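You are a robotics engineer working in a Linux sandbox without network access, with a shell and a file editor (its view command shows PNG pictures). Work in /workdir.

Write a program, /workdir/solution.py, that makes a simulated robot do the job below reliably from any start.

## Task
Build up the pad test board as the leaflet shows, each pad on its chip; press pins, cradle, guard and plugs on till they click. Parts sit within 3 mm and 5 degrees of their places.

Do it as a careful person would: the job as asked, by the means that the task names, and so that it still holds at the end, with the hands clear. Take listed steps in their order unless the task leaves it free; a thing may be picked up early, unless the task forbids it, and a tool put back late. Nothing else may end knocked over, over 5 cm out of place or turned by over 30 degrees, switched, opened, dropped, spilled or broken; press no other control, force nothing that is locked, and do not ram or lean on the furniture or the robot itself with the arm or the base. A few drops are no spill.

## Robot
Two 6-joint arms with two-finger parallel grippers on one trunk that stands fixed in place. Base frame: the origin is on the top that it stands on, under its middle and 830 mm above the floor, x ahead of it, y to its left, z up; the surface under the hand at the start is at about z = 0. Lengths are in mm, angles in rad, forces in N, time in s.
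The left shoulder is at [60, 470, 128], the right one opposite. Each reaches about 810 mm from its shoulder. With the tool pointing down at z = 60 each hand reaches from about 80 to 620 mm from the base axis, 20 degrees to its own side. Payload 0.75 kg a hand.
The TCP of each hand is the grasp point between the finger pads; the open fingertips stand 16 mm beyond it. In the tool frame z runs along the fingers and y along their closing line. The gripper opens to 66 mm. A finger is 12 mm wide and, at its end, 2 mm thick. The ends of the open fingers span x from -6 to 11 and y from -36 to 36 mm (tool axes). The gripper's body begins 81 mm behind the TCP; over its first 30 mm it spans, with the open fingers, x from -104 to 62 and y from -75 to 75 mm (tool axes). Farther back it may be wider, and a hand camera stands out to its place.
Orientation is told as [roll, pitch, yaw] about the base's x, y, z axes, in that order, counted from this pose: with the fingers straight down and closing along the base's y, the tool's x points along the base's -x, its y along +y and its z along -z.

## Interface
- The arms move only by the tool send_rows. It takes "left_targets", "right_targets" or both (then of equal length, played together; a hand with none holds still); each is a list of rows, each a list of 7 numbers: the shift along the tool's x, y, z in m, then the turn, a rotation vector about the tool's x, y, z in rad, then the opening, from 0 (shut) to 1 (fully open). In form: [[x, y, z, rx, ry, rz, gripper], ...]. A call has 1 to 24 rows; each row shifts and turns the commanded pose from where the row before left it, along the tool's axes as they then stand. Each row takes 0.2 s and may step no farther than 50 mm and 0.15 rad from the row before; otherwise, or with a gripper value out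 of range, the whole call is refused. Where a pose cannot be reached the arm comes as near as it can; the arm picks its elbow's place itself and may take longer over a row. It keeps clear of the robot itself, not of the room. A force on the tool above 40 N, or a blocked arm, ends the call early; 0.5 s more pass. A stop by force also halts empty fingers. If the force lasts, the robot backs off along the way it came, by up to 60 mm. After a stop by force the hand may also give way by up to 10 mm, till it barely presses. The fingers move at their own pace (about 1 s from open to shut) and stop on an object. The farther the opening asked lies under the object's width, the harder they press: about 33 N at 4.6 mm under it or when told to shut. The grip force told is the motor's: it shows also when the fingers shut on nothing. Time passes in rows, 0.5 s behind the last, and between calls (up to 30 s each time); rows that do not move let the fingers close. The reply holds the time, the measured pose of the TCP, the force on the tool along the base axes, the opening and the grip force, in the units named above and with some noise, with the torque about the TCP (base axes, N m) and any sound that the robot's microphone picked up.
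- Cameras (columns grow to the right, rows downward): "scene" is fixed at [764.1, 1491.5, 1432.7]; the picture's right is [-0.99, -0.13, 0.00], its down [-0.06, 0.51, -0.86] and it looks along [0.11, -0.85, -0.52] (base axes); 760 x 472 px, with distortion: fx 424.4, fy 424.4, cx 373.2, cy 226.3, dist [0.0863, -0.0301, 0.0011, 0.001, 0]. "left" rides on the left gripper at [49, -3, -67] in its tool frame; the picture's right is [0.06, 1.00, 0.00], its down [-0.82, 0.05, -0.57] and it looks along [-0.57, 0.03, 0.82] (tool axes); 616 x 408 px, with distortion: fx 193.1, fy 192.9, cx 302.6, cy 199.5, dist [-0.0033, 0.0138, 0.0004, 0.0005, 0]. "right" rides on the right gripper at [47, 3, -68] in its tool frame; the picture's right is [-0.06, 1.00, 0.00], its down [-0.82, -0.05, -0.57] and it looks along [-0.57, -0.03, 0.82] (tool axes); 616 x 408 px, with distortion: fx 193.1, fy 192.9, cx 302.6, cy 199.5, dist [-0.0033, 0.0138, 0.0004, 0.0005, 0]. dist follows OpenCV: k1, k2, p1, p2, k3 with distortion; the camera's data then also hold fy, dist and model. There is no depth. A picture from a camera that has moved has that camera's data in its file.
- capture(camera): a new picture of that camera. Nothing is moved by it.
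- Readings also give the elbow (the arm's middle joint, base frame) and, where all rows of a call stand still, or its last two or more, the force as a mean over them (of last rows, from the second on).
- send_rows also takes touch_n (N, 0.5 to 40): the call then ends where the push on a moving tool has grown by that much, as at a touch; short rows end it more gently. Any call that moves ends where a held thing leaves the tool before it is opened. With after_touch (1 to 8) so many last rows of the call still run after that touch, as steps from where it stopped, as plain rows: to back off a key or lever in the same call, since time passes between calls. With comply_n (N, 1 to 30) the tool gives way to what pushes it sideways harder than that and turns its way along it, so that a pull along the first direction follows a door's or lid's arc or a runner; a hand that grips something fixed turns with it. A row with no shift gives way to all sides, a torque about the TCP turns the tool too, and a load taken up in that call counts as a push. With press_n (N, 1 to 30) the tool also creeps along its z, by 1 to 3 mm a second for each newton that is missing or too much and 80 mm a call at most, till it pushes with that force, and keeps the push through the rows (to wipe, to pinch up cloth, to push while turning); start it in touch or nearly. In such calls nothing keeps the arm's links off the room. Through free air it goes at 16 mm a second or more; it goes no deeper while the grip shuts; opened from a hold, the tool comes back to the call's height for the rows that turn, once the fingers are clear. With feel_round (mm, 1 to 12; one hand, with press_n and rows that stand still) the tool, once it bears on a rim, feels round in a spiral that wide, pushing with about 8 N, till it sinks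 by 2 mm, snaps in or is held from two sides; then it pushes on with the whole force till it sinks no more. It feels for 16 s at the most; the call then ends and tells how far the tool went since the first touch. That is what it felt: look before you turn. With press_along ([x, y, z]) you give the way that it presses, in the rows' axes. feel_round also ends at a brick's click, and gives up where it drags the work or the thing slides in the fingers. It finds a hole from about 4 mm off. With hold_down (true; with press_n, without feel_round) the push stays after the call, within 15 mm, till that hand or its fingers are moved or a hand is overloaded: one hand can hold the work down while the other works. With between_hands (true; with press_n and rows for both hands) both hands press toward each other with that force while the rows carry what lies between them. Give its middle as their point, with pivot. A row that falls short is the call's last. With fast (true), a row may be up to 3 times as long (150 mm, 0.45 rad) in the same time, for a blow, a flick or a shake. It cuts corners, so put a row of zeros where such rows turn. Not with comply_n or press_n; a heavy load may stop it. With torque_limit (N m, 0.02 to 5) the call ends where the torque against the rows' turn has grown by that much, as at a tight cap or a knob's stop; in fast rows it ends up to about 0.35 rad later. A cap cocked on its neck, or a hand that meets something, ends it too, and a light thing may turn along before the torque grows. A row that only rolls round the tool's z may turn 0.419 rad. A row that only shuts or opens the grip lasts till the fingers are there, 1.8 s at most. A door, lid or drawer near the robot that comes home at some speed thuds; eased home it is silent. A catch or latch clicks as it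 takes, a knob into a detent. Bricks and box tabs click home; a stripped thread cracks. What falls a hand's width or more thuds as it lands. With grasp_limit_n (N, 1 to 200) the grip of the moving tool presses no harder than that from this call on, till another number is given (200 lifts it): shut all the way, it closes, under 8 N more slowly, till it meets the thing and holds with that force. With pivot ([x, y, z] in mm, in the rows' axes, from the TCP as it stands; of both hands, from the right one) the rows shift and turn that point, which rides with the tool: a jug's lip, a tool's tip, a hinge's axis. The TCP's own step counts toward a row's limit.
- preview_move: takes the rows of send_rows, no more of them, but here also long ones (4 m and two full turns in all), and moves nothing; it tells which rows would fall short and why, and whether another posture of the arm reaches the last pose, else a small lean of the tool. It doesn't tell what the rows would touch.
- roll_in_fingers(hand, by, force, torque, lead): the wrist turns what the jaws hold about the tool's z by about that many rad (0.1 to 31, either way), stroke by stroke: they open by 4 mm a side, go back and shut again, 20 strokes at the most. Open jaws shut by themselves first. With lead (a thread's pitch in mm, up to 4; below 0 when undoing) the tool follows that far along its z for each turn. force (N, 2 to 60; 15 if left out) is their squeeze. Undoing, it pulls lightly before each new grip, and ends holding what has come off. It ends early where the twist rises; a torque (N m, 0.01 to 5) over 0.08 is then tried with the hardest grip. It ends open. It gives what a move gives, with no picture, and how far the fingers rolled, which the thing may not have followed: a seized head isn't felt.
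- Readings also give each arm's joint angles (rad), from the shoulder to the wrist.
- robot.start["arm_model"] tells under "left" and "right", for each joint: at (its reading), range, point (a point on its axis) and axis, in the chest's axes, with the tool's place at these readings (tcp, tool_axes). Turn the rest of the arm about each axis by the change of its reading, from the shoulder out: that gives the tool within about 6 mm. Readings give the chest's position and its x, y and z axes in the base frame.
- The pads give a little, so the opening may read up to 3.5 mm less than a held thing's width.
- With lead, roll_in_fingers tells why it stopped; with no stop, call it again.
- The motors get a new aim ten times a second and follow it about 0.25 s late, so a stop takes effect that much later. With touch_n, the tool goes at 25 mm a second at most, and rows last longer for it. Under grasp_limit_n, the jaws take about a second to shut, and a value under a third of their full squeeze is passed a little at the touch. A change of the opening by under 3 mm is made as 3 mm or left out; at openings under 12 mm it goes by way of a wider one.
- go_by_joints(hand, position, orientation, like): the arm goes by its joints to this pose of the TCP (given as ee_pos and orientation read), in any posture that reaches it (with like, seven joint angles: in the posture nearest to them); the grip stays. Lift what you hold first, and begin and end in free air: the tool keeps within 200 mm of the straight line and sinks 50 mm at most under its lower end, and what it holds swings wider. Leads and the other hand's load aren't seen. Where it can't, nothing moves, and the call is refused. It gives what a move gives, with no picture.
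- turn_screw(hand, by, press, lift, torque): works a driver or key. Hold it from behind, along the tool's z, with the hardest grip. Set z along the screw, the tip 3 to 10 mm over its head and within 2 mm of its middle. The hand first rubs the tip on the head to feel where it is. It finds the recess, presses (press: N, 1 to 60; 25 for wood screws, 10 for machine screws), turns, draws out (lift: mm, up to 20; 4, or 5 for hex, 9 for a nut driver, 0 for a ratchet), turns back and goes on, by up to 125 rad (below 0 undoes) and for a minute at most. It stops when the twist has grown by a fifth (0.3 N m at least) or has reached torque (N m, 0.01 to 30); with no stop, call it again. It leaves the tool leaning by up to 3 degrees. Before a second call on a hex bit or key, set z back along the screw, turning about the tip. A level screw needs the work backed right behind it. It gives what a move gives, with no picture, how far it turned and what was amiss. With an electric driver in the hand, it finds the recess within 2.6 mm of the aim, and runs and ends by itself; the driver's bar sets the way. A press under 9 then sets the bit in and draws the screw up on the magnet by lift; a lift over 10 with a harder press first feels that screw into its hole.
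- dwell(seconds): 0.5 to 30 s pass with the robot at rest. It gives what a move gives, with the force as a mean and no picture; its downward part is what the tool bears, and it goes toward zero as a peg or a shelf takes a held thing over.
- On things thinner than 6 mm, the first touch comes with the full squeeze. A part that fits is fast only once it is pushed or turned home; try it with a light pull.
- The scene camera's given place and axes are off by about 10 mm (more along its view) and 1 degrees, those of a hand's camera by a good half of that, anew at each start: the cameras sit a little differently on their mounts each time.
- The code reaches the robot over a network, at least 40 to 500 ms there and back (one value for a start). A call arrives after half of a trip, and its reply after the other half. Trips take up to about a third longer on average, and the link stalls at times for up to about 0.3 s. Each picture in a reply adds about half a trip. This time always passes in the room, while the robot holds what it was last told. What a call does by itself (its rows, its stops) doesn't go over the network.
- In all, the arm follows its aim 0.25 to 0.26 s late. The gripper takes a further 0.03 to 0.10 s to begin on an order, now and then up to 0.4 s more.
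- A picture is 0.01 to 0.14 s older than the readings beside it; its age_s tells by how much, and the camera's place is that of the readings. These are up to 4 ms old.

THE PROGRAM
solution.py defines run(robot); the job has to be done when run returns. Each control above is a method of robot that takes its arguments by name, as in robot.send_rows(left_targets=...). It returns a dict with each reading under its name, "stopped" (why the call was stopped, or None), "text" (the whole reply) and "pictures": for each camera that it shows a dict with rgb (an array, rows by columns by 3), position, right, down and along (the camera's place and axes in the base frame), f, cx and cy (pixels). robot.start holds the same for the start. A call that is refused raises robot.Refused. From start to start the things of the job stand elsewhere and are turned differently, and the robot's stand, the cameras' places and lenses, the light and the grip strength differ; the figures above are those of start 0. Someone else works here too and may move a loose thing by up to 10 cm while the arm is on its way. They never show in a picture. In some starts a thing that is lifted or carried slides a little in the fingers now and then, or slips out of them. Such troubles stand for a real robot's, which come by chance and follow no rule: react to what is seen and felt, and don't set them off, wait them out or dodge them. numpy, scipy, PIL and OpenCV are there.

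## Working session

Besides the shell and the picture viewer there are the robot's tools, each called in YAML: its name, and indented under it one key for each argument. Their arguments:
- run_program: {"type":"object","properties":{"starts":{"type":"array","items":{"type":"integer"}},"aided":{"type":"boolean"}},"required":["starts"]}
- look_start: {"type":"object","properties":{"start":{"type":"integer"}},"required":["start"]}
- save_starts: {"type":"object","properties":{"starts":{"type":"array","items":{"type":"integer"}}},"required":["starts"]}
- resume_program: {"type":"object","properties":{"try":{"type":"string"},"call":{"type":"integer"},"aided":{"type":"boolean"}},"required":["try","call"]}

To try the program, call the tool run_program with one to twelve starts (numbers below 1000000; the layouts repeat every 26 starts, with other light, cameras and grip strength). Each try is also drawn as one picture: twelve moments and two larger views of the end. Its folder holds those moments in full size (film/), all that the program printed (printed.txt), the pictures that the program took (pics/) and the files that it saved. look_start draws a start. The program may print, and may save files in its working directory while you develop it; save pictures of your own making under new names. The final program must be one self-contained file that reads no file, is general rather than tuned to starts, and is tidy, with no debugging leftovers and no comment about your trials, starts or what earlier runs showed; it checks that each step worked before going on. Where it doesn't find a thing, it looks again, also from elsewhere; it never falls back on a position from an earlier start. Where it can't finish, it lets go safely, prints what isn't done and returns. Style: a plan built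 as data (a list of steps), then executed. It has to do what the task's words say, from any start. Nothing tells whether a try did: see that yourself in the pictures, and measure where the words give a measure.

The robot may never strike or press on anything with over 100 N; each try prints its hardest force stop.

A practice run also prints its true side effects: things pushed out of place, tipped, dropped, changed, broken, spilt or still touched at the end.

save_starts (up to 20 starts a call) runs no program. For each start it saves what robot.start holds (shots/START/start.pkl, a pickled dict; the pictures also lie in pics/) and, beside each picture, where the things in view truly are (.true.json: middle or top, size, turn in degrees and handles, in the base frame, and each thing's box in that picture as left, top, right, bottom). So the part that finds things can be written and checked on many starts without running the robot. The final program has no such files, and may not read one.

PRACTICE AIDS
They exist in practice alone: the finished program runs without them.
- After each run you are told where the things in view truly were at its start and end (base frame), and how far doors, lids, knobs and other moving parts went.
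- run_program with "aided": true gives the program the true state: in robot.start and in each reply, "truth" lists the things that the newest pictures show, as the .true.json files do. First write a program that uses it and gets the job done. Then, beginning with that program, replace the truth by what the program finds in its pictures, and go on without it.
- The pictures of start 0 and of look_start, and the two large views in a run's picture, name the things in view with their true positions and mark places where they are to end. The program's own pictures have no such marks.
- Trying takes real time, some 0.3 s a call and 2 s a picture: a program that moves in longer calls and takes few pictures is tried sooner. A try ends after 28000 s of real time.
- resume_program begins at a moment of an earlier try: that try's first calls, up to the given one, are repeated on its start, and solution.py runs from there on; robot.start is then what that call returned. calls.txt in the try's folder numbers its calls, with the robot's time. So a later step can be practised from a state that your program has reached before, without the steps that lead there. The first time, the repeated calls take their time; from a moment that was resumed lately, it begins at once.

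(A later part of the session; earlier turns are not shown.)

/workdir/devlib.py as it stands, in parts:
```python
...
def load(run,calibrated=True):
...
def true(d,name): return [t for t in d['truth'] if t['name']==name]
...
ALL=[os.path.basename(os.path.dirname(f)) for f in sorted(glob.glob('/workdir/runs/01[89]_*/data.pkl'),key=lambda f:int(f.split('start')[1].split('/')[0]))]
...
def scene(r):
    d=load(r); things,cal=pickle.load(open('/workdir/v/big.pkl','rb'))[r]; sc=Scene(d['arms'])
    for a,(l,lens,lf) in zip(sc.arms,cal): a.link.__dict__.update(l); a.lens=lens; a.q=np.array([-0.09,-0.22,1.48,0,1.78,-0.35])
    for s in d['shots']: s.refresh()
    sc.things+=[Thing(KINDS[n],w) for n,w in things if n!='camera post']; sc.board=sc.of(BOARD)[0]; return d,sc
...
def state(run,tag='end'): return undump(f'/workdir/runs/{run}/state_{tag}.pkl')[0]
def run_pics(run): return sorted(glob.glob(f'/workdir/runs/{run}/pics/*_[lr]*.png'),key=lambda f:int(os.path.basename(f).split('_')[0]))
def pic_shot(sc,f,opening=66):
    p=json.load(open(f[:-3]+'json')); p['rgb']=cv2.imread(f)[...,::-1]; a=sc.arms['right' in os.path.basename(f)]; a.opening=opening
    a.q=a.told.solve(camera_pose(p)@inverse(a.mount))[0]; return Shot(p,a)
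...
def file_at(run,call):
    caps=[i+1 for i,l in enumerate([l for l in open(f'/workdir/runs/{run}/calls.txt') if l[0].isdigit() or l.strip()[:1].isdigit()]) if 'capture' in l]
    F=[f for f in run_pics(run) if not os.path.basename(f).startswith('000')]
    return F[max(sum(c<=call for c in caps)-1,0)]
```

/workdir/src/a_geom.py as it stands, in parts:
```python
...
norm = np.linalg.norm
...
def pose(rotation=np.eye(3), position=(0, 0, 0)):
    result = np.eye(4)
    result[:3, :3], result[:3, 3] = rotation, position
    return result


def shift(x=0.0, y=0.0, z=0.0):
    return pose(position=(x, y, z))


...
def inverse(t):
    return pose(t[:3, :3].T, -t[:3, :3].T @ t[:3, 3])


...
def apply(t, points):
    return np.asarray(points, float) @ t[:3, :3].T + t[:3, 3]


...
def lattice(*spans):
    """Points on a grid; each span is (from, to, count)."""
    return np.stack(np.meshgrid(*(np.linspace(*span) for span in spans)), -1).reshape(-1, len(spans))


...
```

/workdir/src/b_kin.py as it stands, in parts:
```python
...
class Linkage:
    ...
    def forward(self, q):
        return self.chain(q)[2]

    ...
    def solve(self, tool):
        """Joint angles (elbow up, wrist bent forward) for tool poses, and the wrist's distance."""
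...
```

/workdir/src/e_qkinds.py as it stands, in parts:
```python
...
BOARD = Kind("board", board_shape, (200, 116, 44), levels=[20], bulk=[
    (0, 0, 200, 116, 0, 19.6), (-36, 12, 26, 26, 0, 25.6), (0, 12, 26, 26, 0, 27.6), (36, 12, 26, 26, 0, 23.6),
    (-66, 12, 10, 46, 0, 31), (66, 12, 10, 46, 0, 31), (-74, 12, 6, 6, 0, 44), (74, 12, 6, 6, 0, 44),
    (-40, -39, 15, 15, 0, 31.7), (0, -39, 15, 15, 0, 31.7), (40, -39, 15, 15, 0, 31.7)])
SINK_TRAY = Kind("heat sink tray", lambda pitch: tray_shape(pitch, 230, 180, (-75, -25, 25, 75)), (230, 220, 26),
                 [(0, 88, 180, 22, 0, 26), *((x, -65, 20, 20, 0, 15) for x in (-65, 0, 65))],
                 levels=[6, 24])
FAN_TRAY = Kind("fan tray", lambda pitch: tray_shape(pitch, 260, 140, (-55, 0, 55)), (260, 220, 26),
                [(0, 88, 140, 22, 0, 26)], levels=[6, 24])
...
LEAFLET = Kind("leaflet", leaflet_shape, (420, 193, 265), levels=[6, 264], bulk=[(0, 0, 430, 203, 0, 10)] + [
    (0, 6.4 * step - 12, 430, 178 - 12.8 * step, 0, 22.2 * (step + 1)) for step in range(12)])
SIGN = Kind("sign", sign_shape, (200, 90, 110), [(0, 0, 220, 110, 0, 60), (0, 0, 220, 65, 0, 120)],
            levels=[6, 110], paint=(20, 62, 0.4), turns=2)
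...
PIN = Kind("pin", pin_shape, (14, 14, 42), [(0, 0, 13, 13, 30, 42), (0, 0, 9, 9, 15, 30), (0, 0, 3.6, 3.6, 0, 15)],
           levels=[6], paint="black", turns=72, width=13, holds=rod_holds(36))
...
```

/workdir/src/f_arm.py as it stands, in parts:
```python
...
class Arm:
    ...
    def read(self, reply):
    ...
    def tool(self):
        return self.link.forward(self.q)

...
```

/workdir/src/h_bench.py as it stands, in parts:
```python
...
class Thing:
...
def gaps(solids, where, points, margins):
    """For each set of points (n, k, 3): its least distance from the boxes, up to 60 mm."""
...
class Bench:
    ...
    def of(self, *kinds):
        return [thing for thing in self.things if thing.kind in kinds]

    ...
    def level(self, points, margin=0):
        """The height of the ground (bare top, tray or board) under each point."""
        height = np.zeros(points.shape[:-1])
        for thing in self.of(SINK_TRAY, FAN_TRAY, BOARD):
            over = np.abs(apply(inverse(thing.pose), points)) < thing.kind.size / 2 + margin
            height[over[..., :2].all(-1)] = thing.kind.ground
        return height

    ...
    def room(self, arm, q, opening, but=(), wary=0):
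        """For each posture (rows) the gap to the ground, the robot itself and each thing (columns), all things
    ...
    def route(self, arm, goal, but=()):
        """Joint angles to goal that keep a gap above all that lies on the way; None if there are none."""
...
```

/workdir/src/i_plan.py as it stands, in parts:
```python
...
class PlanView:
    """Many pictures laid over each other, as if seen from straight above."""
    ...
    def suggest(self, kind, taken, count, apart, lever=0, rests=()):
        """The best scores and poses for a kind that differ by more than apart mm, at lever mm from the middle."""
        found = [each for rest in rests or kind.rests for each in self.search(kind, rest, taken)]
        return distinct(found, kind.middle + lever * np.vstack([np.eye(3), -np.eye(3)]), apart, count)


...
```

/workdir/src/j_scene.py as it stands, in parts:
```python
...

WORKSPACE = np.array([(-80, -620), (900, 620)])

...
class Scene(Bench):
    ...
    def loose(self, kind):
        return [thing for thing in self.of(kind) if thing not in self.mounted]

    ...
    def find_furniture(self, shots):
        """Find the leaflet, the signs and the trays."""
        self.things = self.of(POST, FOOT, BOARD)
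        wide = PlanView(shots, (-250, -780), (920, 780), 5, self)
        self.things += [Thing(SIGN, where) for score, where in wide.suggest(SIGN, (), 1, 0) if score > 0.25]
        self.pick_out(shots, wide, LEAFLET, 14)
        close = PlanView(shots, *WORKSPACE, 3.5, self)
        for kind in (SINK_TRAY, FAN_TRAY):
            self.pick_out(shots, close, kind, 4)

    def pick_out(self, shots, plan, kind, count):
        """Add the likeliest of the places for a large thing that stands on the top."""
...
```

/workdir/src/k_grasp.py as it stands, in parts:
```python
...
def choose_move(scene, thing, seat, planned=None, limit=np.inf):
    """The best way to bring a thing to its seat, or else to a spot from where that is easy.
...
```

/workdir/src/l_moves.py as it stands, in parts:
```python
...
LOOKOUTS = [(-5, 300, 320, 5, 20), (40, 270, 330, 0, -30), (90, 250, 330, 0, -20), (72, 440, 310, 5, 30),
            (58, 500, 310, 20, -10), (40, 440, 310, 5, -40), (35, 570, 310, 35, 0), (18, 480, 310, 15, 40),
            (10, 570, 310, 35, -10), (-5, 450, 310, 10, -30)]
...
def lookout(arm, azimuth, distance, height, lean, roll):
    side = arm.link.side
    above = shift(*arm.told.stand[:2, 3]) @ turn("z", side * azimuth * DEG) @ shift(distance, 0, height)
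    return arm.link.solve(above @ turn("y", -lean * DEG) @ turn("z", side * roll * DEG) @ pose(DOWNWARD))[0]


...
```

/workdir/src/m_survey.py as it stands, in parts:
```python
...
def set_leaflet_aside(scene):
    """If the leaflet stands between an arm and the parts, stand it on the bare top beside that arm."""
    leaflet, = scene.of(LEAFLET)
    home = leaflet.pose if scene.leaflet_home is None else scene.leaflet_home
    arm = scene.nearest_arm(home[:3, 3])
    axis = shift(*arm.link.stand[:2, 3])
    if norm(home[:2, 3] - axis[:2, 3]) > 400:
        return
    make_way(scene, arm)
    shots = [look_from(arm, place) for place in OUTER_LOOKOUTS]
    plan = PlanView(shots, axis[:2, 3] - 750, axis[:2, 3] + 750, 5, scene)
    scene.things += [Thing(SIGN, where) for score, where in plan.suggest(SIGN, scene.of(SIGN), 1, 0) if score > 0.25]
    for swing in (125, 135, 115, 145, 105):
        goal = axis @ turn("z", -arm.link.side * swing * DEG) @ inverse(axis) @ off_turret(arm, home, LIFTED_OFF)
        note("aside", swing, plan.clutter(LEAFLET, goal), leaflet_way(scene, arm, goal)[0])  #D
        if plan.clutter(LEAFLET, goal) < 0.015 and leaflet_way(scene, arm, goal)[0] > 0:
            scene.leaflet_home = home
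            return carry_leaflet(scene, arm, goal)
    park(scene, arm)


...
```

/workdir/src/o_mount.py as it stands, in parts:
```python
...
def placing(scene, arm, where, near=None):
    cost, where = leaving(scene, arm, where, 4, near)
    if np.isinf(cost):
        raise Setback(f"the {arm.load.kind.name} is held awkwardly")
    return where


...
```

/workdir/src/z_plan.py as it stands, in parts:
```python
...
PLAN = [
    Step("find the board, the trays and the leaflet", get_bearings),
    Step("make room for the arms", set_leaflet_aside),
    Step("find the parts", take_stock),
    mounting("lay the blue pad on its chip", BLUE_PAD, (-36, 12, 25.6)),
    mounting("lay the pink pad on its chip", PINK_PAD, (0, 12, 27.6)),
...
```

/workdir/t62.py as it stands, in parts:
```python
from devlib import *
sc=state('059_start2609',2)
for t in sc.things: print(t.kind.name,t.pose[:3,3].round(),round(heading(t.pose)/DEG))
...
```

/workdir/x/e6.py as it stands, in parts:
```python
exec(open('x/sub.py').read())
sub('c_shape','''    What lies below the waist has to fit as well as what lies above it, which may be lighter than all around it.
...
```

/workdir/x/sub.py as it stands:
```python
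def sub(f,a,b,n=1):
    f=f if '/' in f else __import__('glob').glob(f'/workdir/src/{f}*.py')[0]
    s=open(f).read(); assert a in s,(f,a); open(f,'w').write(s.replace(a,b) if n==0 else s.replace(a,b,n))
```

View /workdir/v/vv.png

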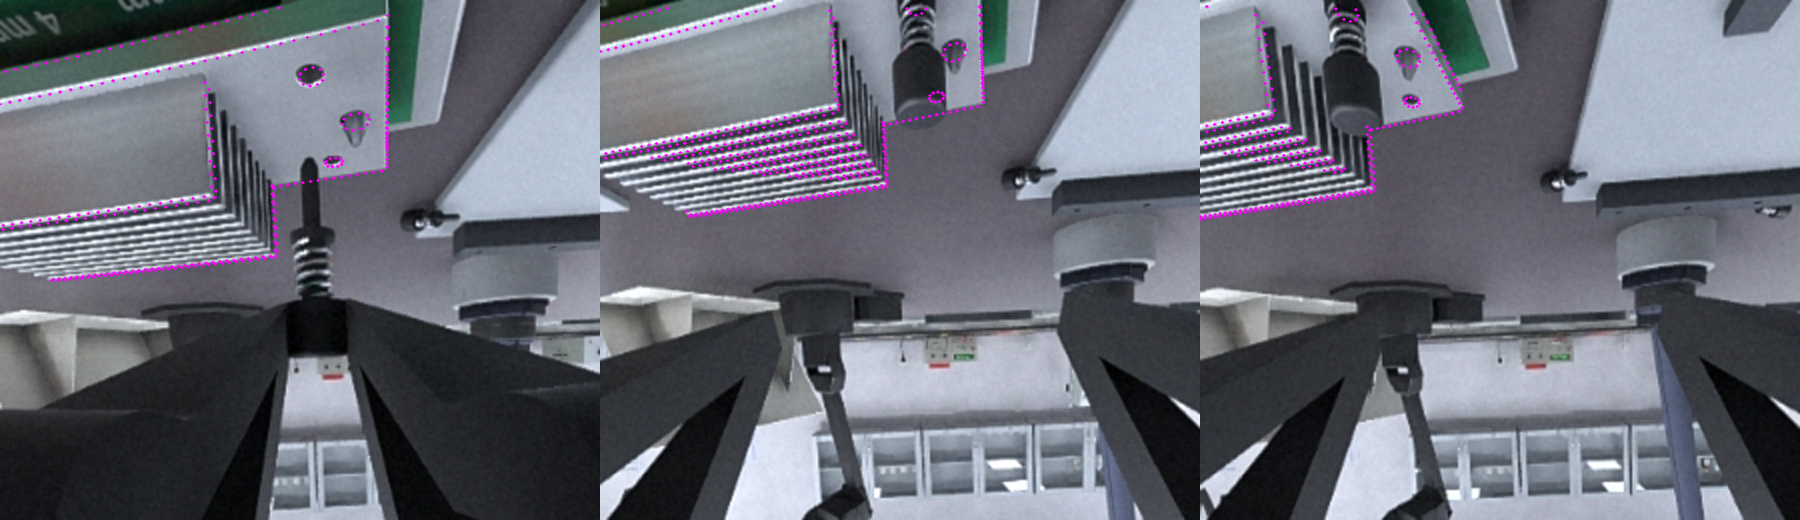

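```bash
cd /workdir && cat src/k_grasp.py; cat > t63.py <<'E'
from devlib import *
run='059_start2605'; sc=state(run,8); arm=sc.arms[1]
def dense(way,n=6): 
    w=np.vstack([arm.q,way]); return np.vstack([np.linspace(a,b,n,endpoint=False) for a,b in zip(w,w[1:])])
def report(tag,goal):
    way=sc.route(arm,goal); D=dense(way); R=sc.room(arm,D,arm.opening); names=['ground','robot']+[t.kind.name for t in sc.things]
    print(tag,len(way),'max jump',np.abs(np.diff(way,axis=0)).max(0),[(names[j],round(R[:,j].min()),int(R[:,j].argmin()/6)) for j in np.argsort(R.min(0))[:4]])
    print(np.c_[arm.link.forward(way)[:,:3,3],way][::3]); arm.q=goal
report('park',lookout(arm,*LOOKOUTS[0]))
s=pic_shot(sc,file_at(run,665)); 
pin=min(sc.loose(PIN),key=lambda t:norm(t.centre-s.tool[:3,3])); part=PLAN[8].details[0]; seat=sc.board.pose@shift(*part.seat)
mv=choose_move(sc,pin,seat); print(mv.arm.name,mv.cost,mv.pick)
sc.things.remove(pin); arm.load=Thing(PIN,inverse(mv.hold)); arm.load.girth=12.6; arm.opening=arm.width=12.6
arm.q=arm.link.solve(shift(z=20)@arm.link.forward(mv.pick))[0]
place=placing(sc,arm,seat); h=arm.link.solve(shift(z=53)@place@inverse(arm.load.pose))[0]
report('carry',h); print(pic_shot(sc,file_at(run,684)).q if hasattr(s,'q') else '')
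E
python t63.py
```

```text
# ---------------------------------------------------------------- choosing grasps

Move = namedtuple("Move", "cost arm hold opening pick goal")
Push = namedtuple("Push", "cost arm pick way goal")
Picks = namedtuple("Picks", "costs postures openings holds")
HOPELESS, DETOUR = 100.0, 3.0


def upright(kind, where):
    """The same pose, with a lying rod rolled so that its y axis is level."""
    return along(where[:3, 3], where[:3, 2]) if is_lying(kind, where) else where


def symmetries(kind, where):
    """The poses in which a thing is the same to a hand whose fingers close level."""
    return upright(kind, where) @ (kind.turns[::36] if is_lying(kind, where) else kind.turns)


def tool_costs(bench, arm, tools, openings, but, slack=2, near=None):
    """The costs and joint angles of coming down to tool poses; beyond HOPELESS, they tell how far from possible.

    slack is how far the hand may seem to cut into things; near is a posture to stay close to."""
    q, reach = arm.link.solve(tools)
    inside = np.minimum(q - LOWEST, HIGHEST - q)
    inside[:, 3:] = np.minimum(inside, HIGHEST - np.abs(arm.link.solve(shift(z=40) @ tools)[0]))[:, 3:]
    cost = (np.square(ramp(inside, 0.3, 0)).sum(1) + ramp(reach, 560, REACH)
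            + 0.1 * np.square(q[:, 3]) + 0.02 * np.square(q[:, 5]) + (1 + tools[:, 2, 2]))
    cost += 0 if near is None else 2 * ramp(np.abs(q - near).max(1), 0.2, 0.6)
    cost += sum(2 * ramp(np.abs(q - failure).max(1), 0.25, 0.1) for failure in arm.failures)
    excess = np.max([(reach - REACH) / 3, -50 * inside.min(1), 50 * (tools[:, 2, 2] + 0.55 - 0.05 * slack)], 0)
    reached = excess < 0
    if reached.any():
        wary = bench.wariness(np.median(tools[reached] @ np.r_[FINGERTIP, 1], 0)[:3])
        room = np.minimum(*(bench.room(arm, each, np.broadcast_to(openings, len(q))[reached], but, wary) for each in (
            q[reached], at_height(arm.link, q[reached], tools[reached, 2, 3] + 20))))
        room[:, 0] += 2.5
        cost[reached] += 18 * np.square(ramp(room, 3, -6)).sum(1)
        excess[reached] = -slack - room.min(1)
    return np.where(excess > 0, HOPELESS + excess, cost), q


def hold_costs(bench, arm, kind, where, holds, opening, but, slack=2, near=None):
    """For each hold of a thing at this pose: the best way for the hand to be there with that opening."""
    tools = symmetries(kind, where) @ np.array(holds)[:, None]
    costs, q = tool_costs(bench, arm, tools.reshape(-1, 4, 4), opening, but, slack, near)
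    costs = np.where(costs < HOPELESS, costs, np.inf).reshape(tools.shape[:2])
    best = np.arange(len(costs)), costs.argmin(1)
    return Picks(costs[best], q.reshape(*costs.shape, 6)[best], np.full(len(holds), opening), np.array(holds))


def square_picks(bench, arm, thing, where, near=None):
    """For each of a part's holds the best way to take it, with less room beside the fingers where need be."""
    kind, options = thing.kind, []
    holds, tight = np.array([hold.pose for hold in kind.holds]), 1 if kind.round else 2
    for left, right, cost in ((6, 6, 0), (3, 3, 0.6), (tight, 6, 1.1), (6, tight, 1.1)):
        if not options or min(option.costs.min() for option in options) > cost + 0.8:
            opening = min(kind.width + left + right, OPEN)
            picks = hold_costs(bench, arm, kind, where, holds @ shift(y=(right - left) / 2), opening, [thing], near=near)
            options.append(Picks(picks.costs + cost + [hold.cost for hold in kind.holds], *picks[1:3], holds))
    best = np.argmin([option.costs for option in options], 0), np.arange(len(holds))
    return Picks(*(np.array(column)[best] for column in zip(*options)))


def straddle(kind, where, tools, margins):
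    """Tool poses, moved along their closing lines, and openings that leave these two margins beside a part."""
    rim = apply(where, kind.shape.edges(apply(inverse(where), 5000 * UP))[0])
    rim = np.vstack([rim[rim[:, 2] > rim[:, 2].min() + depth - 1] - depth * UP for depth in (0, 6, 12)])
    x, y, z = np.moveaxis((rim - tools[:, None, :3, 3]) @ tools[:, :3, :3] - FINGERTIP, -1, 0)
    passed = (z < 1) & (x > 0.36 * z - 7) & (x < 7 - 0.2 * z)
    low, high = np.where(passed, y, 99).min(1) - margins[:, 0], np.where(passed, y, -99).max(1) + margins[:, 1]
    tools[:, :3, 3] += tools[:, :3, 1] * (low + high)[:, None] / 2
    return tools, high - low


def askew_picks(bench, arm, thing, where, near=None):
    """Ways to take a part that lies too far off or too near a wall: the hand comes turned, rolled or off the
    middle, and the part turns into the fingers as they shut."""
    kind, rng = thing.kind, np.random.default_rng(0)
    places, square = symmetries(kind, where), np.array([hold.pose for hold in kind.holds])
    # Each way is a shift along the part, one along the fingers, a turn, a roll and the margins beside the part.
    low, high, usual, scale = np.transpose(
        [(-17, 5, 0, 8), (-1.5, 1, 0, 1), (-0.8, 0.8, 0, 0.26), (-0.55, 0.55, 0, 0.2)] + 2 * [(0, 6, 6, 4)]
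        if kind.round else
        [(10 - kind.size[0] / 2, kind.size[0] / 2 - 10, 0, 20), (-2, 3, 0, 2), (-0.6, 0.6, 0, 0.2), (-0.18, 0.18, 0, 0.08)]
        + 2 * [(2, 6, 6, 3)])
    ways, seeds = np.tile(usual, (1600, 1)), rng.integers((len(places), len(square)), size=(1600, 2))
    for share in (0.3, 0.15, 0.08, 0.04):
        if len(ways) < 100:
            ways, seeds = np.tile(ways, (12, 1)), np.tile(seeds, (12, 1))
        ways[40:] = np.clip(ways[40:] + rng.normal(size=ways[40:].shape) * share * (high - low), low, high)
        holds = square[seeds[:, 1]]
        holds[:, 2 * kind.round, 3] += ways[:, 0]
        holds[:, :3, 3] += holds[:, :3, 2] * ways[:, 1:2]
        tools = places[seeds[:, 0]] @ holds
        skew = (Rotation.from_rotvec(ways[:, 2:3] * UP)
                * Rotation.from_rotvec(ways[:, 3:4] * np.cross(tools[:, :3, 1], UP))).as_matrix()
        lever = tools[:, :3, :3] @ (FINGERTIP - 3.5 * UP)
        tools[:, :3, 3] += lever - np.einsum("nij,nj->ni", skew, lever)
        tools[:, :3, :3] = skew @ tools[:, :3, :3]
        tools, openings = straddle(kind, where, tools, ways[:, 4:])
        costs, q = tool_costs(bench, arm, tools, np.clip(openings, 0, OPEN), [thing], near=near)
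        misfit = np.abs(openings - OPEN / 2 - 4) - OPEN / 2 + 4
        costs = np.where(misfit > 0, np.maximum(costs, HOPELESS) + misfit, costs)
        costs += np.square((ways - usual) / scale).sum(1) * np.where(costs < HOPELESS, 1, 0.1)
        best = np.argsort(costs)[:40]
        ways, seeds = ways[best], seeds[best]
    best = best[np.unique(seeds, axis=0, return_index=True)[1]]
    return Picks(np.where(costs < HOPELESS, costs, np.inf)[best], q[best], openings[best], holds[best])


def place_costs(bench, arm, thing, where, holds, wanted):
    costs = np.full(len(holds), np.inf)
    if np.any(wanted):
        costs[wanted] = hold_costs(bench, arm, thing.kind, where, holds[wanted], thing.kind.width + 6, [thing]).costs
    return costs


def cheapest(arm, picks, further, goal):
    total = picks.costs + further
    k = total.argmin()
    return Move(total[k], arm, picks.holds[k], picks.openings[k], picks.postures[k], goal)


def free_spots(scene, thing):
    """Poses in which a thing could lie well clear of all others."""
    kind = thing.kind
    points = np.c_[scene.rng.uniform((60, -420), (760, 420), (4000, 2)), np.zeros(4000)]
    around = points[:, None] + lattice((-1, 1, 3), (-1, 1, 3), (0, 0, 1)) * (max(kind.size) / 2 + 12)
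    levels = scene.level(around)
    good = (np.ptp(levels, axis=1) == 0) & (norm(points[:, :2] - scene.board.pose[:2, 3], axis=1) < 330)
    good &= scene.on_top(around).all(1)
    for other in scene.things:
        if other is not thing:
            good &= gaps(other.kind.solids, other.pose, around, np.zeros(9)) > 22
    return [flat(*point[:2], level, scene.rng.uniform(-np.pi, np.pi)) @ kind.rests[0]
            for point, level in zip(points[good], levels[good, 0])]


def pushed(thing, point, way):
    """Where a thing comes to lie when a point of it is pushed along a level way."""
    where, gyration = thing.pose, norm(thing.kind.size) / 3.8
    for share in np.arange(10) / 10:
        centre = apply(where, thing.kind.middle)
        lever = np.cross(UP, point + share * way - centre) / gyration
        slide = np.linalg.solve(np.eye(3) + np.outer(lever, lever), way / 10)
        where = shift(*centre + slide) @ turn("z", lever @ slide / gyration) @ shift(*-centre) @ where
    return where


def pushing_posture(scene, arm, thing, point, way, near):
    """The cost and joint angles of the best way to set shut fingers before a point that is to be pushed."""
    tools = random_attitudes(scene.rng, 500, (-55, 55), 25)
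    tools = tools[tools[:, :3, 2] @ unit(way) > -0.3]
    tools[:, :3, 3] = point - 12 * unit(way) - tools[:, :3, :3] @ FINGERTIP
    tools[:, 2, 3] += np.abs(tools[:, 2, :2]) @ (5, 2)
    costs, q = tool_costs(scene, arm, tools, 0, (), 0, near)
    for share in (0.5, 1):
        further = tool_costs(scene, arm, shift(*share * (way + 9 * unit(way))) @ tools, 0, [thing], 0)[0]
        costs = np.maximum(costs, further)
    return costs.min(), q[costs.argmin()]


def choose_push(scene, thing, arms, near):
    """The push with shut fingers that leaves a part easiest to grasp."""
    def clearance(where):
        points = apply(where, thing.kind.skin)
        return np.array([(points[:, 2] - scene.level(points)).min()] + [
            gaps(other.kind.solids, other.pose, points[None], 0 * points[:, 0])[0]
            for other in scene.things if other is not thing])

    best, skin = Push(np.inf, arms[0], None, None, None), apply(thing.pose, thing.kind.skin)
    sideways = upright(thing.kind, thing.pose)[:2, 1]
    for quarter, place, length in itertools.product(range(4), (0.08, 0.5, 0.92), (25, 45, 70)):
        frame = flat(0, 0, 0, np.arctan2(sideways[1], sideways[0]) + quarter * np.pi / 2)
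        x, y, z = apply(inverse(frame), skin).T
        across = y.min() + place * np.ptp(y)
        point, way = apply(frame, (x[np.abs(y - across) < 7].min(), across, 0)), length * frame[:3, 0]
        point[2] = scene.level(point + np.outer(np.linspace(-0.6, 1, 9), way)).max() + 1.5
        goal = pushed(thing, point, way)
        if (z[np.abs(y - across) < 7].max() < point[2] + 2.5 or goal[:2, 1] @ thing.pose[:2, 1] < 0.5
                or (clearance(goal) < np.minimum(clearance(thing.pose), 2) - 2).any()):
            continue
        centre = apply(goal, thing.kind.middle)
        venture = 0.1 * norm(centre - thing.centre) * (not scene.on_top(centre))
        for arm in arms:
            cost, q = pushing_posture(scene, arm, thing, point, way, near)
            cost += venture + DETOUR
            if cost < min(best.cost, HOPELESS):
                cost += min(askew_picks(scene, each, thing, goal).costs.min() for each in scene.arms) + DETOUR
                best = min(best, Push(cost, arm, q, way + 9 * unit(way), goal), key=lambda push: push.cost)
    return best


def choose_move(scene, thing, seat, planned=None, limit=np.inf):
    """The best way to bring a thing to its seat, or else to a spot from where that is easy.

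    Ways that cost more than limit are of no interest."""
    arms, near = ([planned.arm], planned.pick) if planned else (scene.arms, None)
    picks = {arm: square_picks(scene, arm, thing, thing.pose, near) for arm in arms}
    final = np.array([hold.final for hold in thing.kind.holds])
    seats = {arm: final + place_costs(scene, arm, thing, seat, picks[arms[0]].holds, np.isfinite(final))
             for arm in scene.arms}
    best = min((cheapest(arm, picks[arm], seats[arm], seat) for arm in arms), key=lambda move: move.cost)
    if min(best.cost, limit) > 2 * DETOUR and min(picks[arm].costs.min() for arm in arms) > DETOUR:
        for arm in arms:
            picks[arm] = Picks(*map(np.concatenate, zip(picks[arm], askew_picks(scene, arm, thing, thing.pose, near))))
    easiest = min(picks[arm].costs.min() for arm in arms)
    spots = [planned.goal] if isinstance(planned, Move) and planned.goal is not seat else []
    for count, spot in enumerate(spots + free_spots(scene, thing) if easiest + 2 * DETOUR < best.cost else []):
        if min(best.cost, limit) < easiest + DETOUR + 0.7 + count / 30:
            break
        onward = min((square_picks(scene, arm, thing, spot).costs + seats[arm]).min() for arm in scene.arms)
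        for arm in arms if onward / 2 + DETOUR + easiest < best.cost else []:
            places = place_costs(scene, arm, thing, spot, picks[arm].holds, np.isfinite(picks[arm].costs))
            best = min(best, cheapest(arm, picks[arm], places + onward / 2 + DETOUR, spot), key=lambda move: move.cost)
    wary = scene.wariness(thing.centre)
    if min(best.cost, limit) + 2 * wary > 4 * DETOUR and easiest + wary > 2 * DETOUR:
        push = choose_push(scene, thing, arms, near)
        return push if push.cost < best.cost + wary else best
    return best
park 26 max jump [0.02 0.05 0.04 0.04 0.04 0.1 ] [('pin', 54, 0), ('robot', 60, 0), ("robot's foot", 60, 0), ('camera post', 60, 0)]
[[ 385.04 -126.98  132.32    0.46    0.63    1.3     0.97    1.7    -2.11]
 [ 400.31 -169.37  132.32    0.39    0.55    1.36    0.84    1.66   -1.95]
 [ 411.43 -214.31  132.32    0.32    0.46    1.44    0.72    1.62   -1.77]
 [ 417.8  -261.22  132.32    0.25    0.37    1.53    0.6     1.55   -1.59]
 [ 418.78 -309.41  132.32    0.18    0.26    1.64    0.48    1.48   -1.39]
 [ 413.81 -358.03  160.      0.11    0.13    1.69    0.36    1.47   -1.14]
 [ 402.38 -406.11  220.      0.04   -0.01    1.64    0.24    1.58   -0.86]
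 [ 384.13 -452.56  280.     -0.02   -0.12    1.54    0.12    1.71   -0.61]
 [ 358.86 -496.15  320.     -0.09   -0.22    1.51    0.      1.77   -0.39]]
right 3.991313545179392 [ 1.76 -0.21  2.62 -0.62  0.65 -1.59]
carry 84 max jump [0.02 0.03 0.06 0.04 0.04 0.11] [('ground', 22, 0), ('heat sink', 25, 83), ('robot', 30, 0), ('heat sink tray', 36, 19)]
[[  82.77 -231.01   64.9     1.76   -0.33    2.56   -0.5     0.8    -1.73]
 [  76.36 -214.74   66.11    1.76   -0.26    2.48   -0.46    0.83   -1.65]
 [  65.33 -203.25   68.69    1.76   -0.21    2.41   -0.38    0.87   -1.6 ]
 [  50.38 -196.11   80.77    1.76   -0.2     2.33   -0.27    0.95   -1.61]
 [  32.56 -193.27   87.56    1.76   -0.18    2.28   -0.16    0.99   -1.62]
 [  13.23 -195.     87.08    1.76   -0.17    2.26   -0.04    1.01   -1.65]
 [  11.82 -195.71   77.81    1.74   -0.15    2.28   -0.      0.97   -1.56]
 [  27.26 -193.37   76.77    1.69   -0.15    2.28   -0.      0.97   -1.21]
 [  42.83 -191.88   74.77    1.63   -0.15    2.28   -0.      0.96   -0.87]
 [  58.5  -191.28   75.01    1.57   -0.15    2.28   -0.      0.96   -0.53]
 [  74.2  -191.57   75.6     1.52   -0.15    2.28   -0.      0.97   -0.19]
 [  89.88 -192.77   78.29    1.46   -0.15    2.28   -0.      0.98    0.16]
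 [ 105.47 -194.88   80.88    1.41   -0.16    2.27   -0.      0.99    0.5 ]
 [ 120.93 -197.89   80.69    1.35   -0.16    2.27   -0.      0.99    0.84]
 [ 136.17 -201.79   80.29    1.29   -0.16    2.27   -0.      0.98    1.19]
 [ 151.15 -206.56   79.8     1.24   -0.16    2.27   -0.      0.98    1.53]
 [ 169.65 -189.09   82.51    1.24   -0.09    2.2    -0.07    0.99    1.56]
 [ 197.31 -162.75   85.12    1.24    0.      2.08   -0.18    1.01    1.61]
 [ 224.61 -136.47   87.41    1.24    0.1     1.96   -0.28    1.03    1.65]
 [ 251.33 -110.5    89.37    1.24    0.2     1.84   -0.38    1.06    1.68]
 [ 277.2   -85.12   90.49    1.24    0.29    1.71   -0.47    1.09    1.7 ]
 [ 301.99  -60.57   90.87    1.24    0.39    1.59   -0.57    1.13    1.71]
 [ 325.49  -37.09  117.65    1.24    0.46    1.42   -0.64    1.22    1.66]
 [ 347.48  -14.92  136.55    1.24    0.54    1.25   -0.71    1.28    1.62]
 [ 367.77    5.72  143.94    1.24    0.63    1.1    -0.79    1.32    1.58]
 [ 386.17   24.63  147.79    1.24    0.73    0.96   -0.87    1.34    1.54]
 [ 402.53   41.63  148.02    1.24    0.83    0.83   -0.95    1.36    1.5 ]
 [ 416.72   56.55  144.39    1.24    0.92    0.7    -1.04    1.36    1.47]]
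[ 1.22  1.06  0.54 -0.95  1.46  1.45]
```

```bash
cd /workdir && cat src/i_plan.py; cat p1.py
```

```text
# ---------------------------------------------------------------- plan views

class PlanView:
    """Many pictures laid over each other, as if seen from straight above."""

    def __init__(self, shots, low, high, step, bench):
        self.shots, self.low, self.step, self.layers = shots, np.array(low, float), step, {}
        self.screens = [thing for thing in bench.things if thing.kind in (LEAFLET, SIGN)]
        x, y = (np.arange(self.low[k] + 3.5 * step, high[k] + 4 * step, 8 * step) for k in (0, 1))
        self.ground = np.stack([*np.meshgrid(x, y), np.zeros((len(y), len(x)))], -1)
        self.ground[..., 2] = ndimage.uniform_filter(bench.level(self.ground), 2)

    def layer(self, height):
        """The colours and the edges of what lies that high over the ground."""
        if height not in self.layers:
            total = np.zeros((*np.multiply(self.ground.shape[:2], 8), 6), np.float32)
            for shot in self.shots:
                self._add(total, shot, self.ground + height * UP)
            total[..., :5] /= total[..., 5:] + 1e-4
            self.layers[height] = total[..., :3], total[..., 3:5]
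        return self.layers[height]

    def _add(self, total, shot, knots):
        pixels, sight = shot.project(knots), shot.camera[:3, 3] - knots
        distance = norm(sight, axis=-1)
        seen = shot.shows(pixels) & (sight[..., 2] > 0.45 * distance)
        for thing in self.screens:
            back = inverse(thing.pose)
            seen[seen] &= ~thing.kind.shape.hides(apply(back, shot.camera[:3, 3]), apply(back, knots[seen]), -12)
        if not seen.any():
            return
        rows, columns = (slice(k.min(), k.max() + 1) for k in np.nonzero(seen))
        weight = (seen * (sight[..., 2] / distance) ** 4 * (300 / distance) ** 2)[rows, columns]
        grid = cv2.resize(pixels[rows, columns].astype(np.float32), None, fx=8, fy=8)
        weight = np.maximum(2 * cv2.resize(np.float32(weight > 0), None, fx=8, fy=8) - 1, 0) * cv2.resize(
            np.float32(weight), None, fx=8, fy=8)
        weight *= cv2.remap(np.uint8(shot.free), grid, None, cv2.INTER_NEAREST)
        colour = cv2.remap(shot.smooth, grid, None, cv2.INTER_LINEAR, borderMode=cv2.BORDER_REPLICATE)
        total[8 * rows.start:8 * rows.stop, 8 * columns.start:8 * columns.stop] += weight[..., None] * np.dstack(
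            [colour, edge_field(colour, 0.04), np.ones_like(weight)])

    def footprint(self, solids, where, image, low):
        """Paint the boxes of a thing at this pose into a plan image whose corner lies at low."""
        for box in solids:
            corners = apply(where, lattice(*((a, b, 2) for a, b in box.T)))[:, :2]
            cells = cv2.convexHull(np.rint((corners - low) / self.step * 16).astype(np.int32))
            cv2.fillConvexPoly(image, cells, 1, shift=4)
        return image

    def search(self, kind, rest, taken):
        """Scores and poses at which a thing that lies as rest tells would explain the edges and colours."""
        points, tangents = kind.shape.outline(apply(inverse(rest), 5000 * UP))
        points, tangents = apply(rest, points), tangents @ rest[:3, :3].T
        points, tangents = (each[np.abs(tangents[:, 2]) < 0.6] for each in (points, tangents))
        upright_rod = kind.round and abs(rest[2, 2]) > 0.9
        heights = np.array([28] if upright_rod else kind.levels)
        levels = heights[np.abs(points[:, 2:] - heights).argmin(1)]
        radius = int((norm(points[:, :2], axis=1).max() + 14) / self.step)
        sweep = 0 if upright_rod else 2 * np.pi / (1 if kind.round else len(kind.turns))
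        colour = self.layer(heights[0])[0]
        covered, blank = np.zeros(colour.shape[:2], np.float32), np.zeros((2 * radius + 1,) * 2, np.float32)
        for thing in taken:
            tall = thing.kind.solids[:, 1, 2] > thing.kind.ground + 6.5 + kind.rise
            self.footprint(thing.kind.solids[tall], thing.pose, covered, self.low)
        if kind.paint:
            black = kind.paint == "black"
            match = cv2.dilate(colour_match(kind.paint, colour), self.disc(3.5 * black))
            near, far = self.disc(8 if black else 3), self.disc(12 if black else 8)
        down, across = np.indices(blank.shape) - radius
        found = []
        for yaw in np.linspace(0, sweep, int(sweep * radius / 3) + 1, endpoint=False):
            cells = np.rint(apply(turn("z", yaw), points)[:, 1::-1] / self.step).astype(int) + radius
            doubled = 2 * (np.arctan2(tangents[:, 1], tangents[:, 0]) + yaw) + np.pi
            score = 0
            for level in heights:
                for channel, wave in enumerate((np.cos, np.sin)):
                    kernel = blank.copy()
                    np.add.at(kernel, tuple(cells[levels == level].T), wave(doubled[levels == level]) / len(points))
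                    score = score + correlate(self.layer(level)[1][..., channel], kernel)
            if kind.paint:
                inside = self.footprint(kind.solids, turn("z", yaw) @ rest, blank.copy(), -radius * self.step)
                around = cv2.dilate(inside, far) - cv2.dilate(inside, near)
                left = down * np.cos(yaw) > across * np.sin(yaw)
                own, *sides = (correlate(match, area / area.sum()) for area in (inside, around * left, around * ~left))
                score *= np.sqrt(np.clip(own - np.maximum(*sides) + 0.15, 0, 1))
            peaks = np.argwhere((score == cv2.dilate(score, np.ones((5, 5)))) & (score > 0.05) & (covered == 0))
            for row, column in peaks[np.argsort(-score[tuple(peaks.T)])[:12]]:
                x, y = self.low + self.step * np.array([column, row])
                found.append((score[row, column], flat(x, y, self.ground[row // 8, column // 8, 2], yaw) @ rest))
        return found

    def clutter(self, kind, where):
        """The share of sharp edges on the ground that a thing at this pose would cover; glare has none."""
        edges = norm(self.layer(0)[1], axis=2)
        sharp = cv2.morphologyEx(edges, cv2.MORPH_TOPHAT, np.ones((5, 5))) > 0.35
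        under = self.footprint(kind.solids, where, 0 * edges, self.low) > 0
        return np.mean(sharp[under]) if under.any() else 1.0

    def disc(self, radius):
        return cv2.getStructuringElement(cv2.MORPH_ELLIPSE, (int(2 * radius / self.step) | 1,) * 2)

    def suggest(self, kind, taken, count, apart, lever=0, rests=()):
        """The best scores and poses for a kind that differ by more than apart mm, at lever mm from the middle."""
        found = [each for rest in rests or kind.rests for each in self.search(kind, rest, taken)]
        return distinct(found, kind.middle + lever * np.vstack([np.eye(3), -np.eye(3)]), apart, count)


def distinct(found, points, apart, count):
    """The best of the scored poses that carry the points to different places."""
    kept, places = [], np.zeros((0, len(points), 3))
    for score, where in sorted(found, key=lambda pair: -pair[0]):
        place = apply(where, points)
        if len(kept) < count and (norm(places - place, axis=2).max(1) > apart).all():
            kept, places = kept + [(score, where)], np.vstack([places, [place]])
    return kept


def edge_field(colour, faint):
    """For each pixel the doubled direction across its edge times its clearness, which is a half at a faint one."""
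    dx, dy = (cv2.Sobel(colour, -1, k, 1 - k, scale=1 / 8) for k in (1, 0))
    xx, yy, xy, grey = (cv2.transform(each, np.full((1, 3), 1 / 3)) for each in (dx * dx, dy * dy, dx * dy, colour))
    return np.dstack([xx - yy, 2 * xy]) / (xx + yy + np.square(faint * (grey + 25)))[..., None]


def correlate(image, kernel):
    return cv2.filter2D(image, -1, kernel, borderType=cv2.BORDER_CONSTANT)


def colour_match(paint, colour):
    """How well colours (rows, columns, rgb) suit a paint; a step of 1 is a clear difference."""
    hue, saturation, value = np.moveaxis(cv2.cvtColor(np.float32(colour), cv2.COLOR_RGB2HSV), -1, 0)
    if paint == "black":
        return 2 * np.log(120 / (value + 8))
    if paint == "white":
        return 3 * np.log(value + 8) - 10 * np.maximum(saturation - 0.15, 0)
    first, last, least = paint
    astray = np.abs(wrap((hue - (first + last) / 2) * DEG)) / DEG - (last - first) / 2
    washed_out = (least < 0.15) * 0.4 * ramp(np.min(colour, -1), 235, 250)
    return np.float32(np.maximum(ramp(astray, 8, 0) * ramp(saturation, least / 2, least), washed_out))
from devlib import *
import time,sys
from multiprocessing import Pool
cv2.setNumThreads(1)
NM={BOARD:'pad test board',LEAFLET:'test board leaflet',SIGN:'table sign',SINK_TRAY:'heat sink board',FAN_TRAY:'fan board'}
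def rep(d,sc):
    o=''
    for k in NM:
        th=sc.of(k); tr=true(d,NM[k])
        o+=f' {k.name[:2]}'+('-' if not th else '?' if not tr else f"{norm(th[0].pose[:2,3]-tr[0]['centre'][:2]):.0f}")+(f'({sc.scores[k][0]*100:.0f})' if k in sc.scores else '')
    return o
def one(r):
    d=load(r,False); S=[s for s in d['shots'] if s.tag=='survey']; sc=Scene(d['arms']); t0=time.time(); line=r[9:]
    ok=sc.find_board(S); line+='' if ok else ' ONEARM'
    sc.calibrate(S,(8,)); sc.find_furniture(S); line+=rep(d,sc)+f' {time.time()-t0:.0f}s |'
    S=[s for s in d['shots'] if s.tag in('survey','board','fan board','heat sink board')]
    sc.calibrate(S,(8,3)); sc.find_furniture(S); line+=rep(d,sc)+f' {time.time()-t0:.0f}s'
    print(line,flush=True)
    return r,([(t.kind.name,t.pose) for t in sc.things],[(a.link.__dict__,a.lens,a.lens_fit) for a in sc.arms])
if __name__=='__main__':
    pickle.dump(dict(Pool(2).map(one,ALL,1)),open('v/big.pkl','wb'))
```

```bash
cd /workdir && python - <<'E'
exec(open('x/sub.py').read())
sub('j_scene','''        """Find the leaflet, the signs and the trays."""''','''        """Find the leaflet, the trays and the signs."""''')
sub('j_scene','''        wide = PlanView(shots, (-250, -780), (920, 780), 5, self)
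        self.things += [Thing(SIGN, where) for score, where in wide.suggest(SIGN, (), 1, 0) if score > 0.25]
        self.pick_out(shots, wide, LEAFLET, 14)
        close = PlanView(shots, *WORKSPACE, 3.5, self)
        for kind in (SINK_TRAY, FAN_TRAY):
            self.pick_out(shots, close, kind, 4)
''','''        self.pick_out(shots, PlanView(shots, *SURROUNDINGS, 5, self), LEAFLET, 14)
        close = PlanView(shots, *WORKSPACE, 3.5, self)
        for kind in (SINK_TRAY, FAN_TRAY):
            self.pick_out(shots, close, kind, 4)
        self.note_signs(PlanView(shots, *SURROUNDINGS, 5, self))

    def note_signs(self, plan):
        """Add the signs that stand on the bare top, clear of all that is known."""
        for score, where in plan.suggest(SIGN, self.things, 2, 150):
            middle = apply(where, lattice((-50, 50, 3), (0, 0, 1), (5, 5, 1)))
            if score > 0.25 and not self.level(middle, 20).any() and all(
                    gaps(thing.kind.solids, thing.pose, middle[None], np.zeros(3))[0] > 20 for thing in self.things):
                self.things.append(Thing(SIGN, where))
''')
sub('j_scene','''WORKSPACE = np.array([(-80, -620), (900, 620)])''','''WORKSPACE, SURROUNDINGS = [(-80, -620), (900, 620)], [(-250, -780), (920, 780)]''')
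sub('m_survey','''    scene.things += [Thing(SIGN, where) for score, where in plan.suggest(SIGN, scene.of(SIGN), 1, 0) if score > 0.25]
''','''    scene.note_signs(plan)
''')
E
cat > p1b.py <<'E'
from devlib import *
import time,sys
from multiprocessing import Pool
cv2.setNumThreads(1)
NM={BOARD:'pad test board',LEAFLET:'test board leaflet',SINK_TRAY:'heat sink board',FAN_TRAY:'fan board'}
def rep(d,sc):
    o=''
    for k in NM:
        th=sc.of(k); tr=true(d,NM[k])
        o+=f' {k.name[:2]}'+('-' if not th else '?' if not tr else f"{norm(th[0].pose[:2,3]-tr[0]['centre'][:2]):.0f}")
    return o+' signs '+str([t.pose[:2,3].astype(int).tolist() for t in sc.of(SIGN)])+' true '+str([list(map(int,t['centre'][:2])) for t in true(d,'table sign')])
def one(r):
    d,sc=scene(r); S=[s for s in d['shots'] if s.tag in('survey',)]
    sc.things+=[] ; sc.find_furniture(S); print(r[9:],rep(d,sc),flush=True)
if __name__=='__main__':
    Pool(2).map(one,ALL,1)
    for run in ('059_start2609','059_start2600','059_start2621'):
        sc=state(run,1); F=[f for f in run_pics(run) if not os.path.basename(f).startswith('000')]; last=file_at(run,128)
        S=[pic_shot(sc,f) for f in F[:F.index(last)]]; S=[s for i,s in enumerate(S) if i not in(1,12)]
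        sc.find_furniture(S); print(run,[(t.kind.name,t.pose[:2,3].astype(int).tolist()) for t in sc.things[3:]])
E
time python p1b.py
```

```text
1  bo6 le3 he10 fa4 signs [[-90, 120]] true [[-85, 127]]
0  bo4 le6 he5 fa4 signs [[-165, 175]] true [[-156, 198]]
2  bo6 le9 he7 fa5 signs [[490, -555]] true [[470, -550]]
4  bo1 le2 he1 fa1 signs [[705, 650]] true [[693, 651]]
7  bo2 le3 he0 fa4 signs [[490, -550]] true [[470, -550]]
5  bo1 le1 he1 fa3 signs [] true [[622, 580]]
8  bo1 le1 he? fa1 signs [[-95, 120]] true []
9  bo1 le? he? fa? signs [[710, 650]] true []
10  bo6 le4 he5 fa6 signs [[630, 650]] true [[622, 651]]
11  bo5 le6 he4 fa6 signs [[635, 590]] true [[622, 580]]
12  bo5 le? he? fa? signs [[-165, 185]] true []
13  bo3 le4 he3 fa3 signs [[645, 590]] true [[622, 580]]
14  bo4 le7 he7 fa4 signs [[535, -495]] true [[520, -500]]
15  bo2 le3 he1 fa3 signs [[645, 585]] true [[622, 580]]
17  bo6 le8 he4 fa8 signs [[650, 585]] true [[622, 580]]
19  bo1 le? he? fa? signs [[485, -550]] true []
20  bo4 le4 he4 fa5 signs [[700, 660]] true [[693, 651]]
21  bo2 le2 he1 fa2 signs [[630, 590]] true [[622, 580]]
23  bo1 le5 he1 fa4 signs [] true [[693, 651]]
24  bo4 le5 he3 fa5 signs [[695, 660]] true []
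25  bo3 le11 he3 fa3 signs [] true [[622, 580]]
32  bo4 le3 he6 fa3 signs [[-170, 115]] true [[-156, 127]]
42  bo1 le2 he2 fa2 signs [] true [[-226, 198]]
059_start2609 [('board', [472, 71]), ('leaflet', [216, 288]), ('heat sink tray', [262, -76]), ('fan tray', [625, 286]), ('sign', [705, 645])]
059_start2600 [('board', [449, -12]), ('leaflet', [205, -271]), ('heat sink tray', [577, -229]), ('fan tray', [192, 122]), ('sign', [-160, 180])]
059_start2621 [('board', [381, 16]), ('leaflet', [263, 261]), ('heat sink tray', [196, -168]), ('fan tray', [553, 218]), ('sign', [635, 590])]
real	2m38.654s
user	4m26.999s
sys	0m0.878s
```

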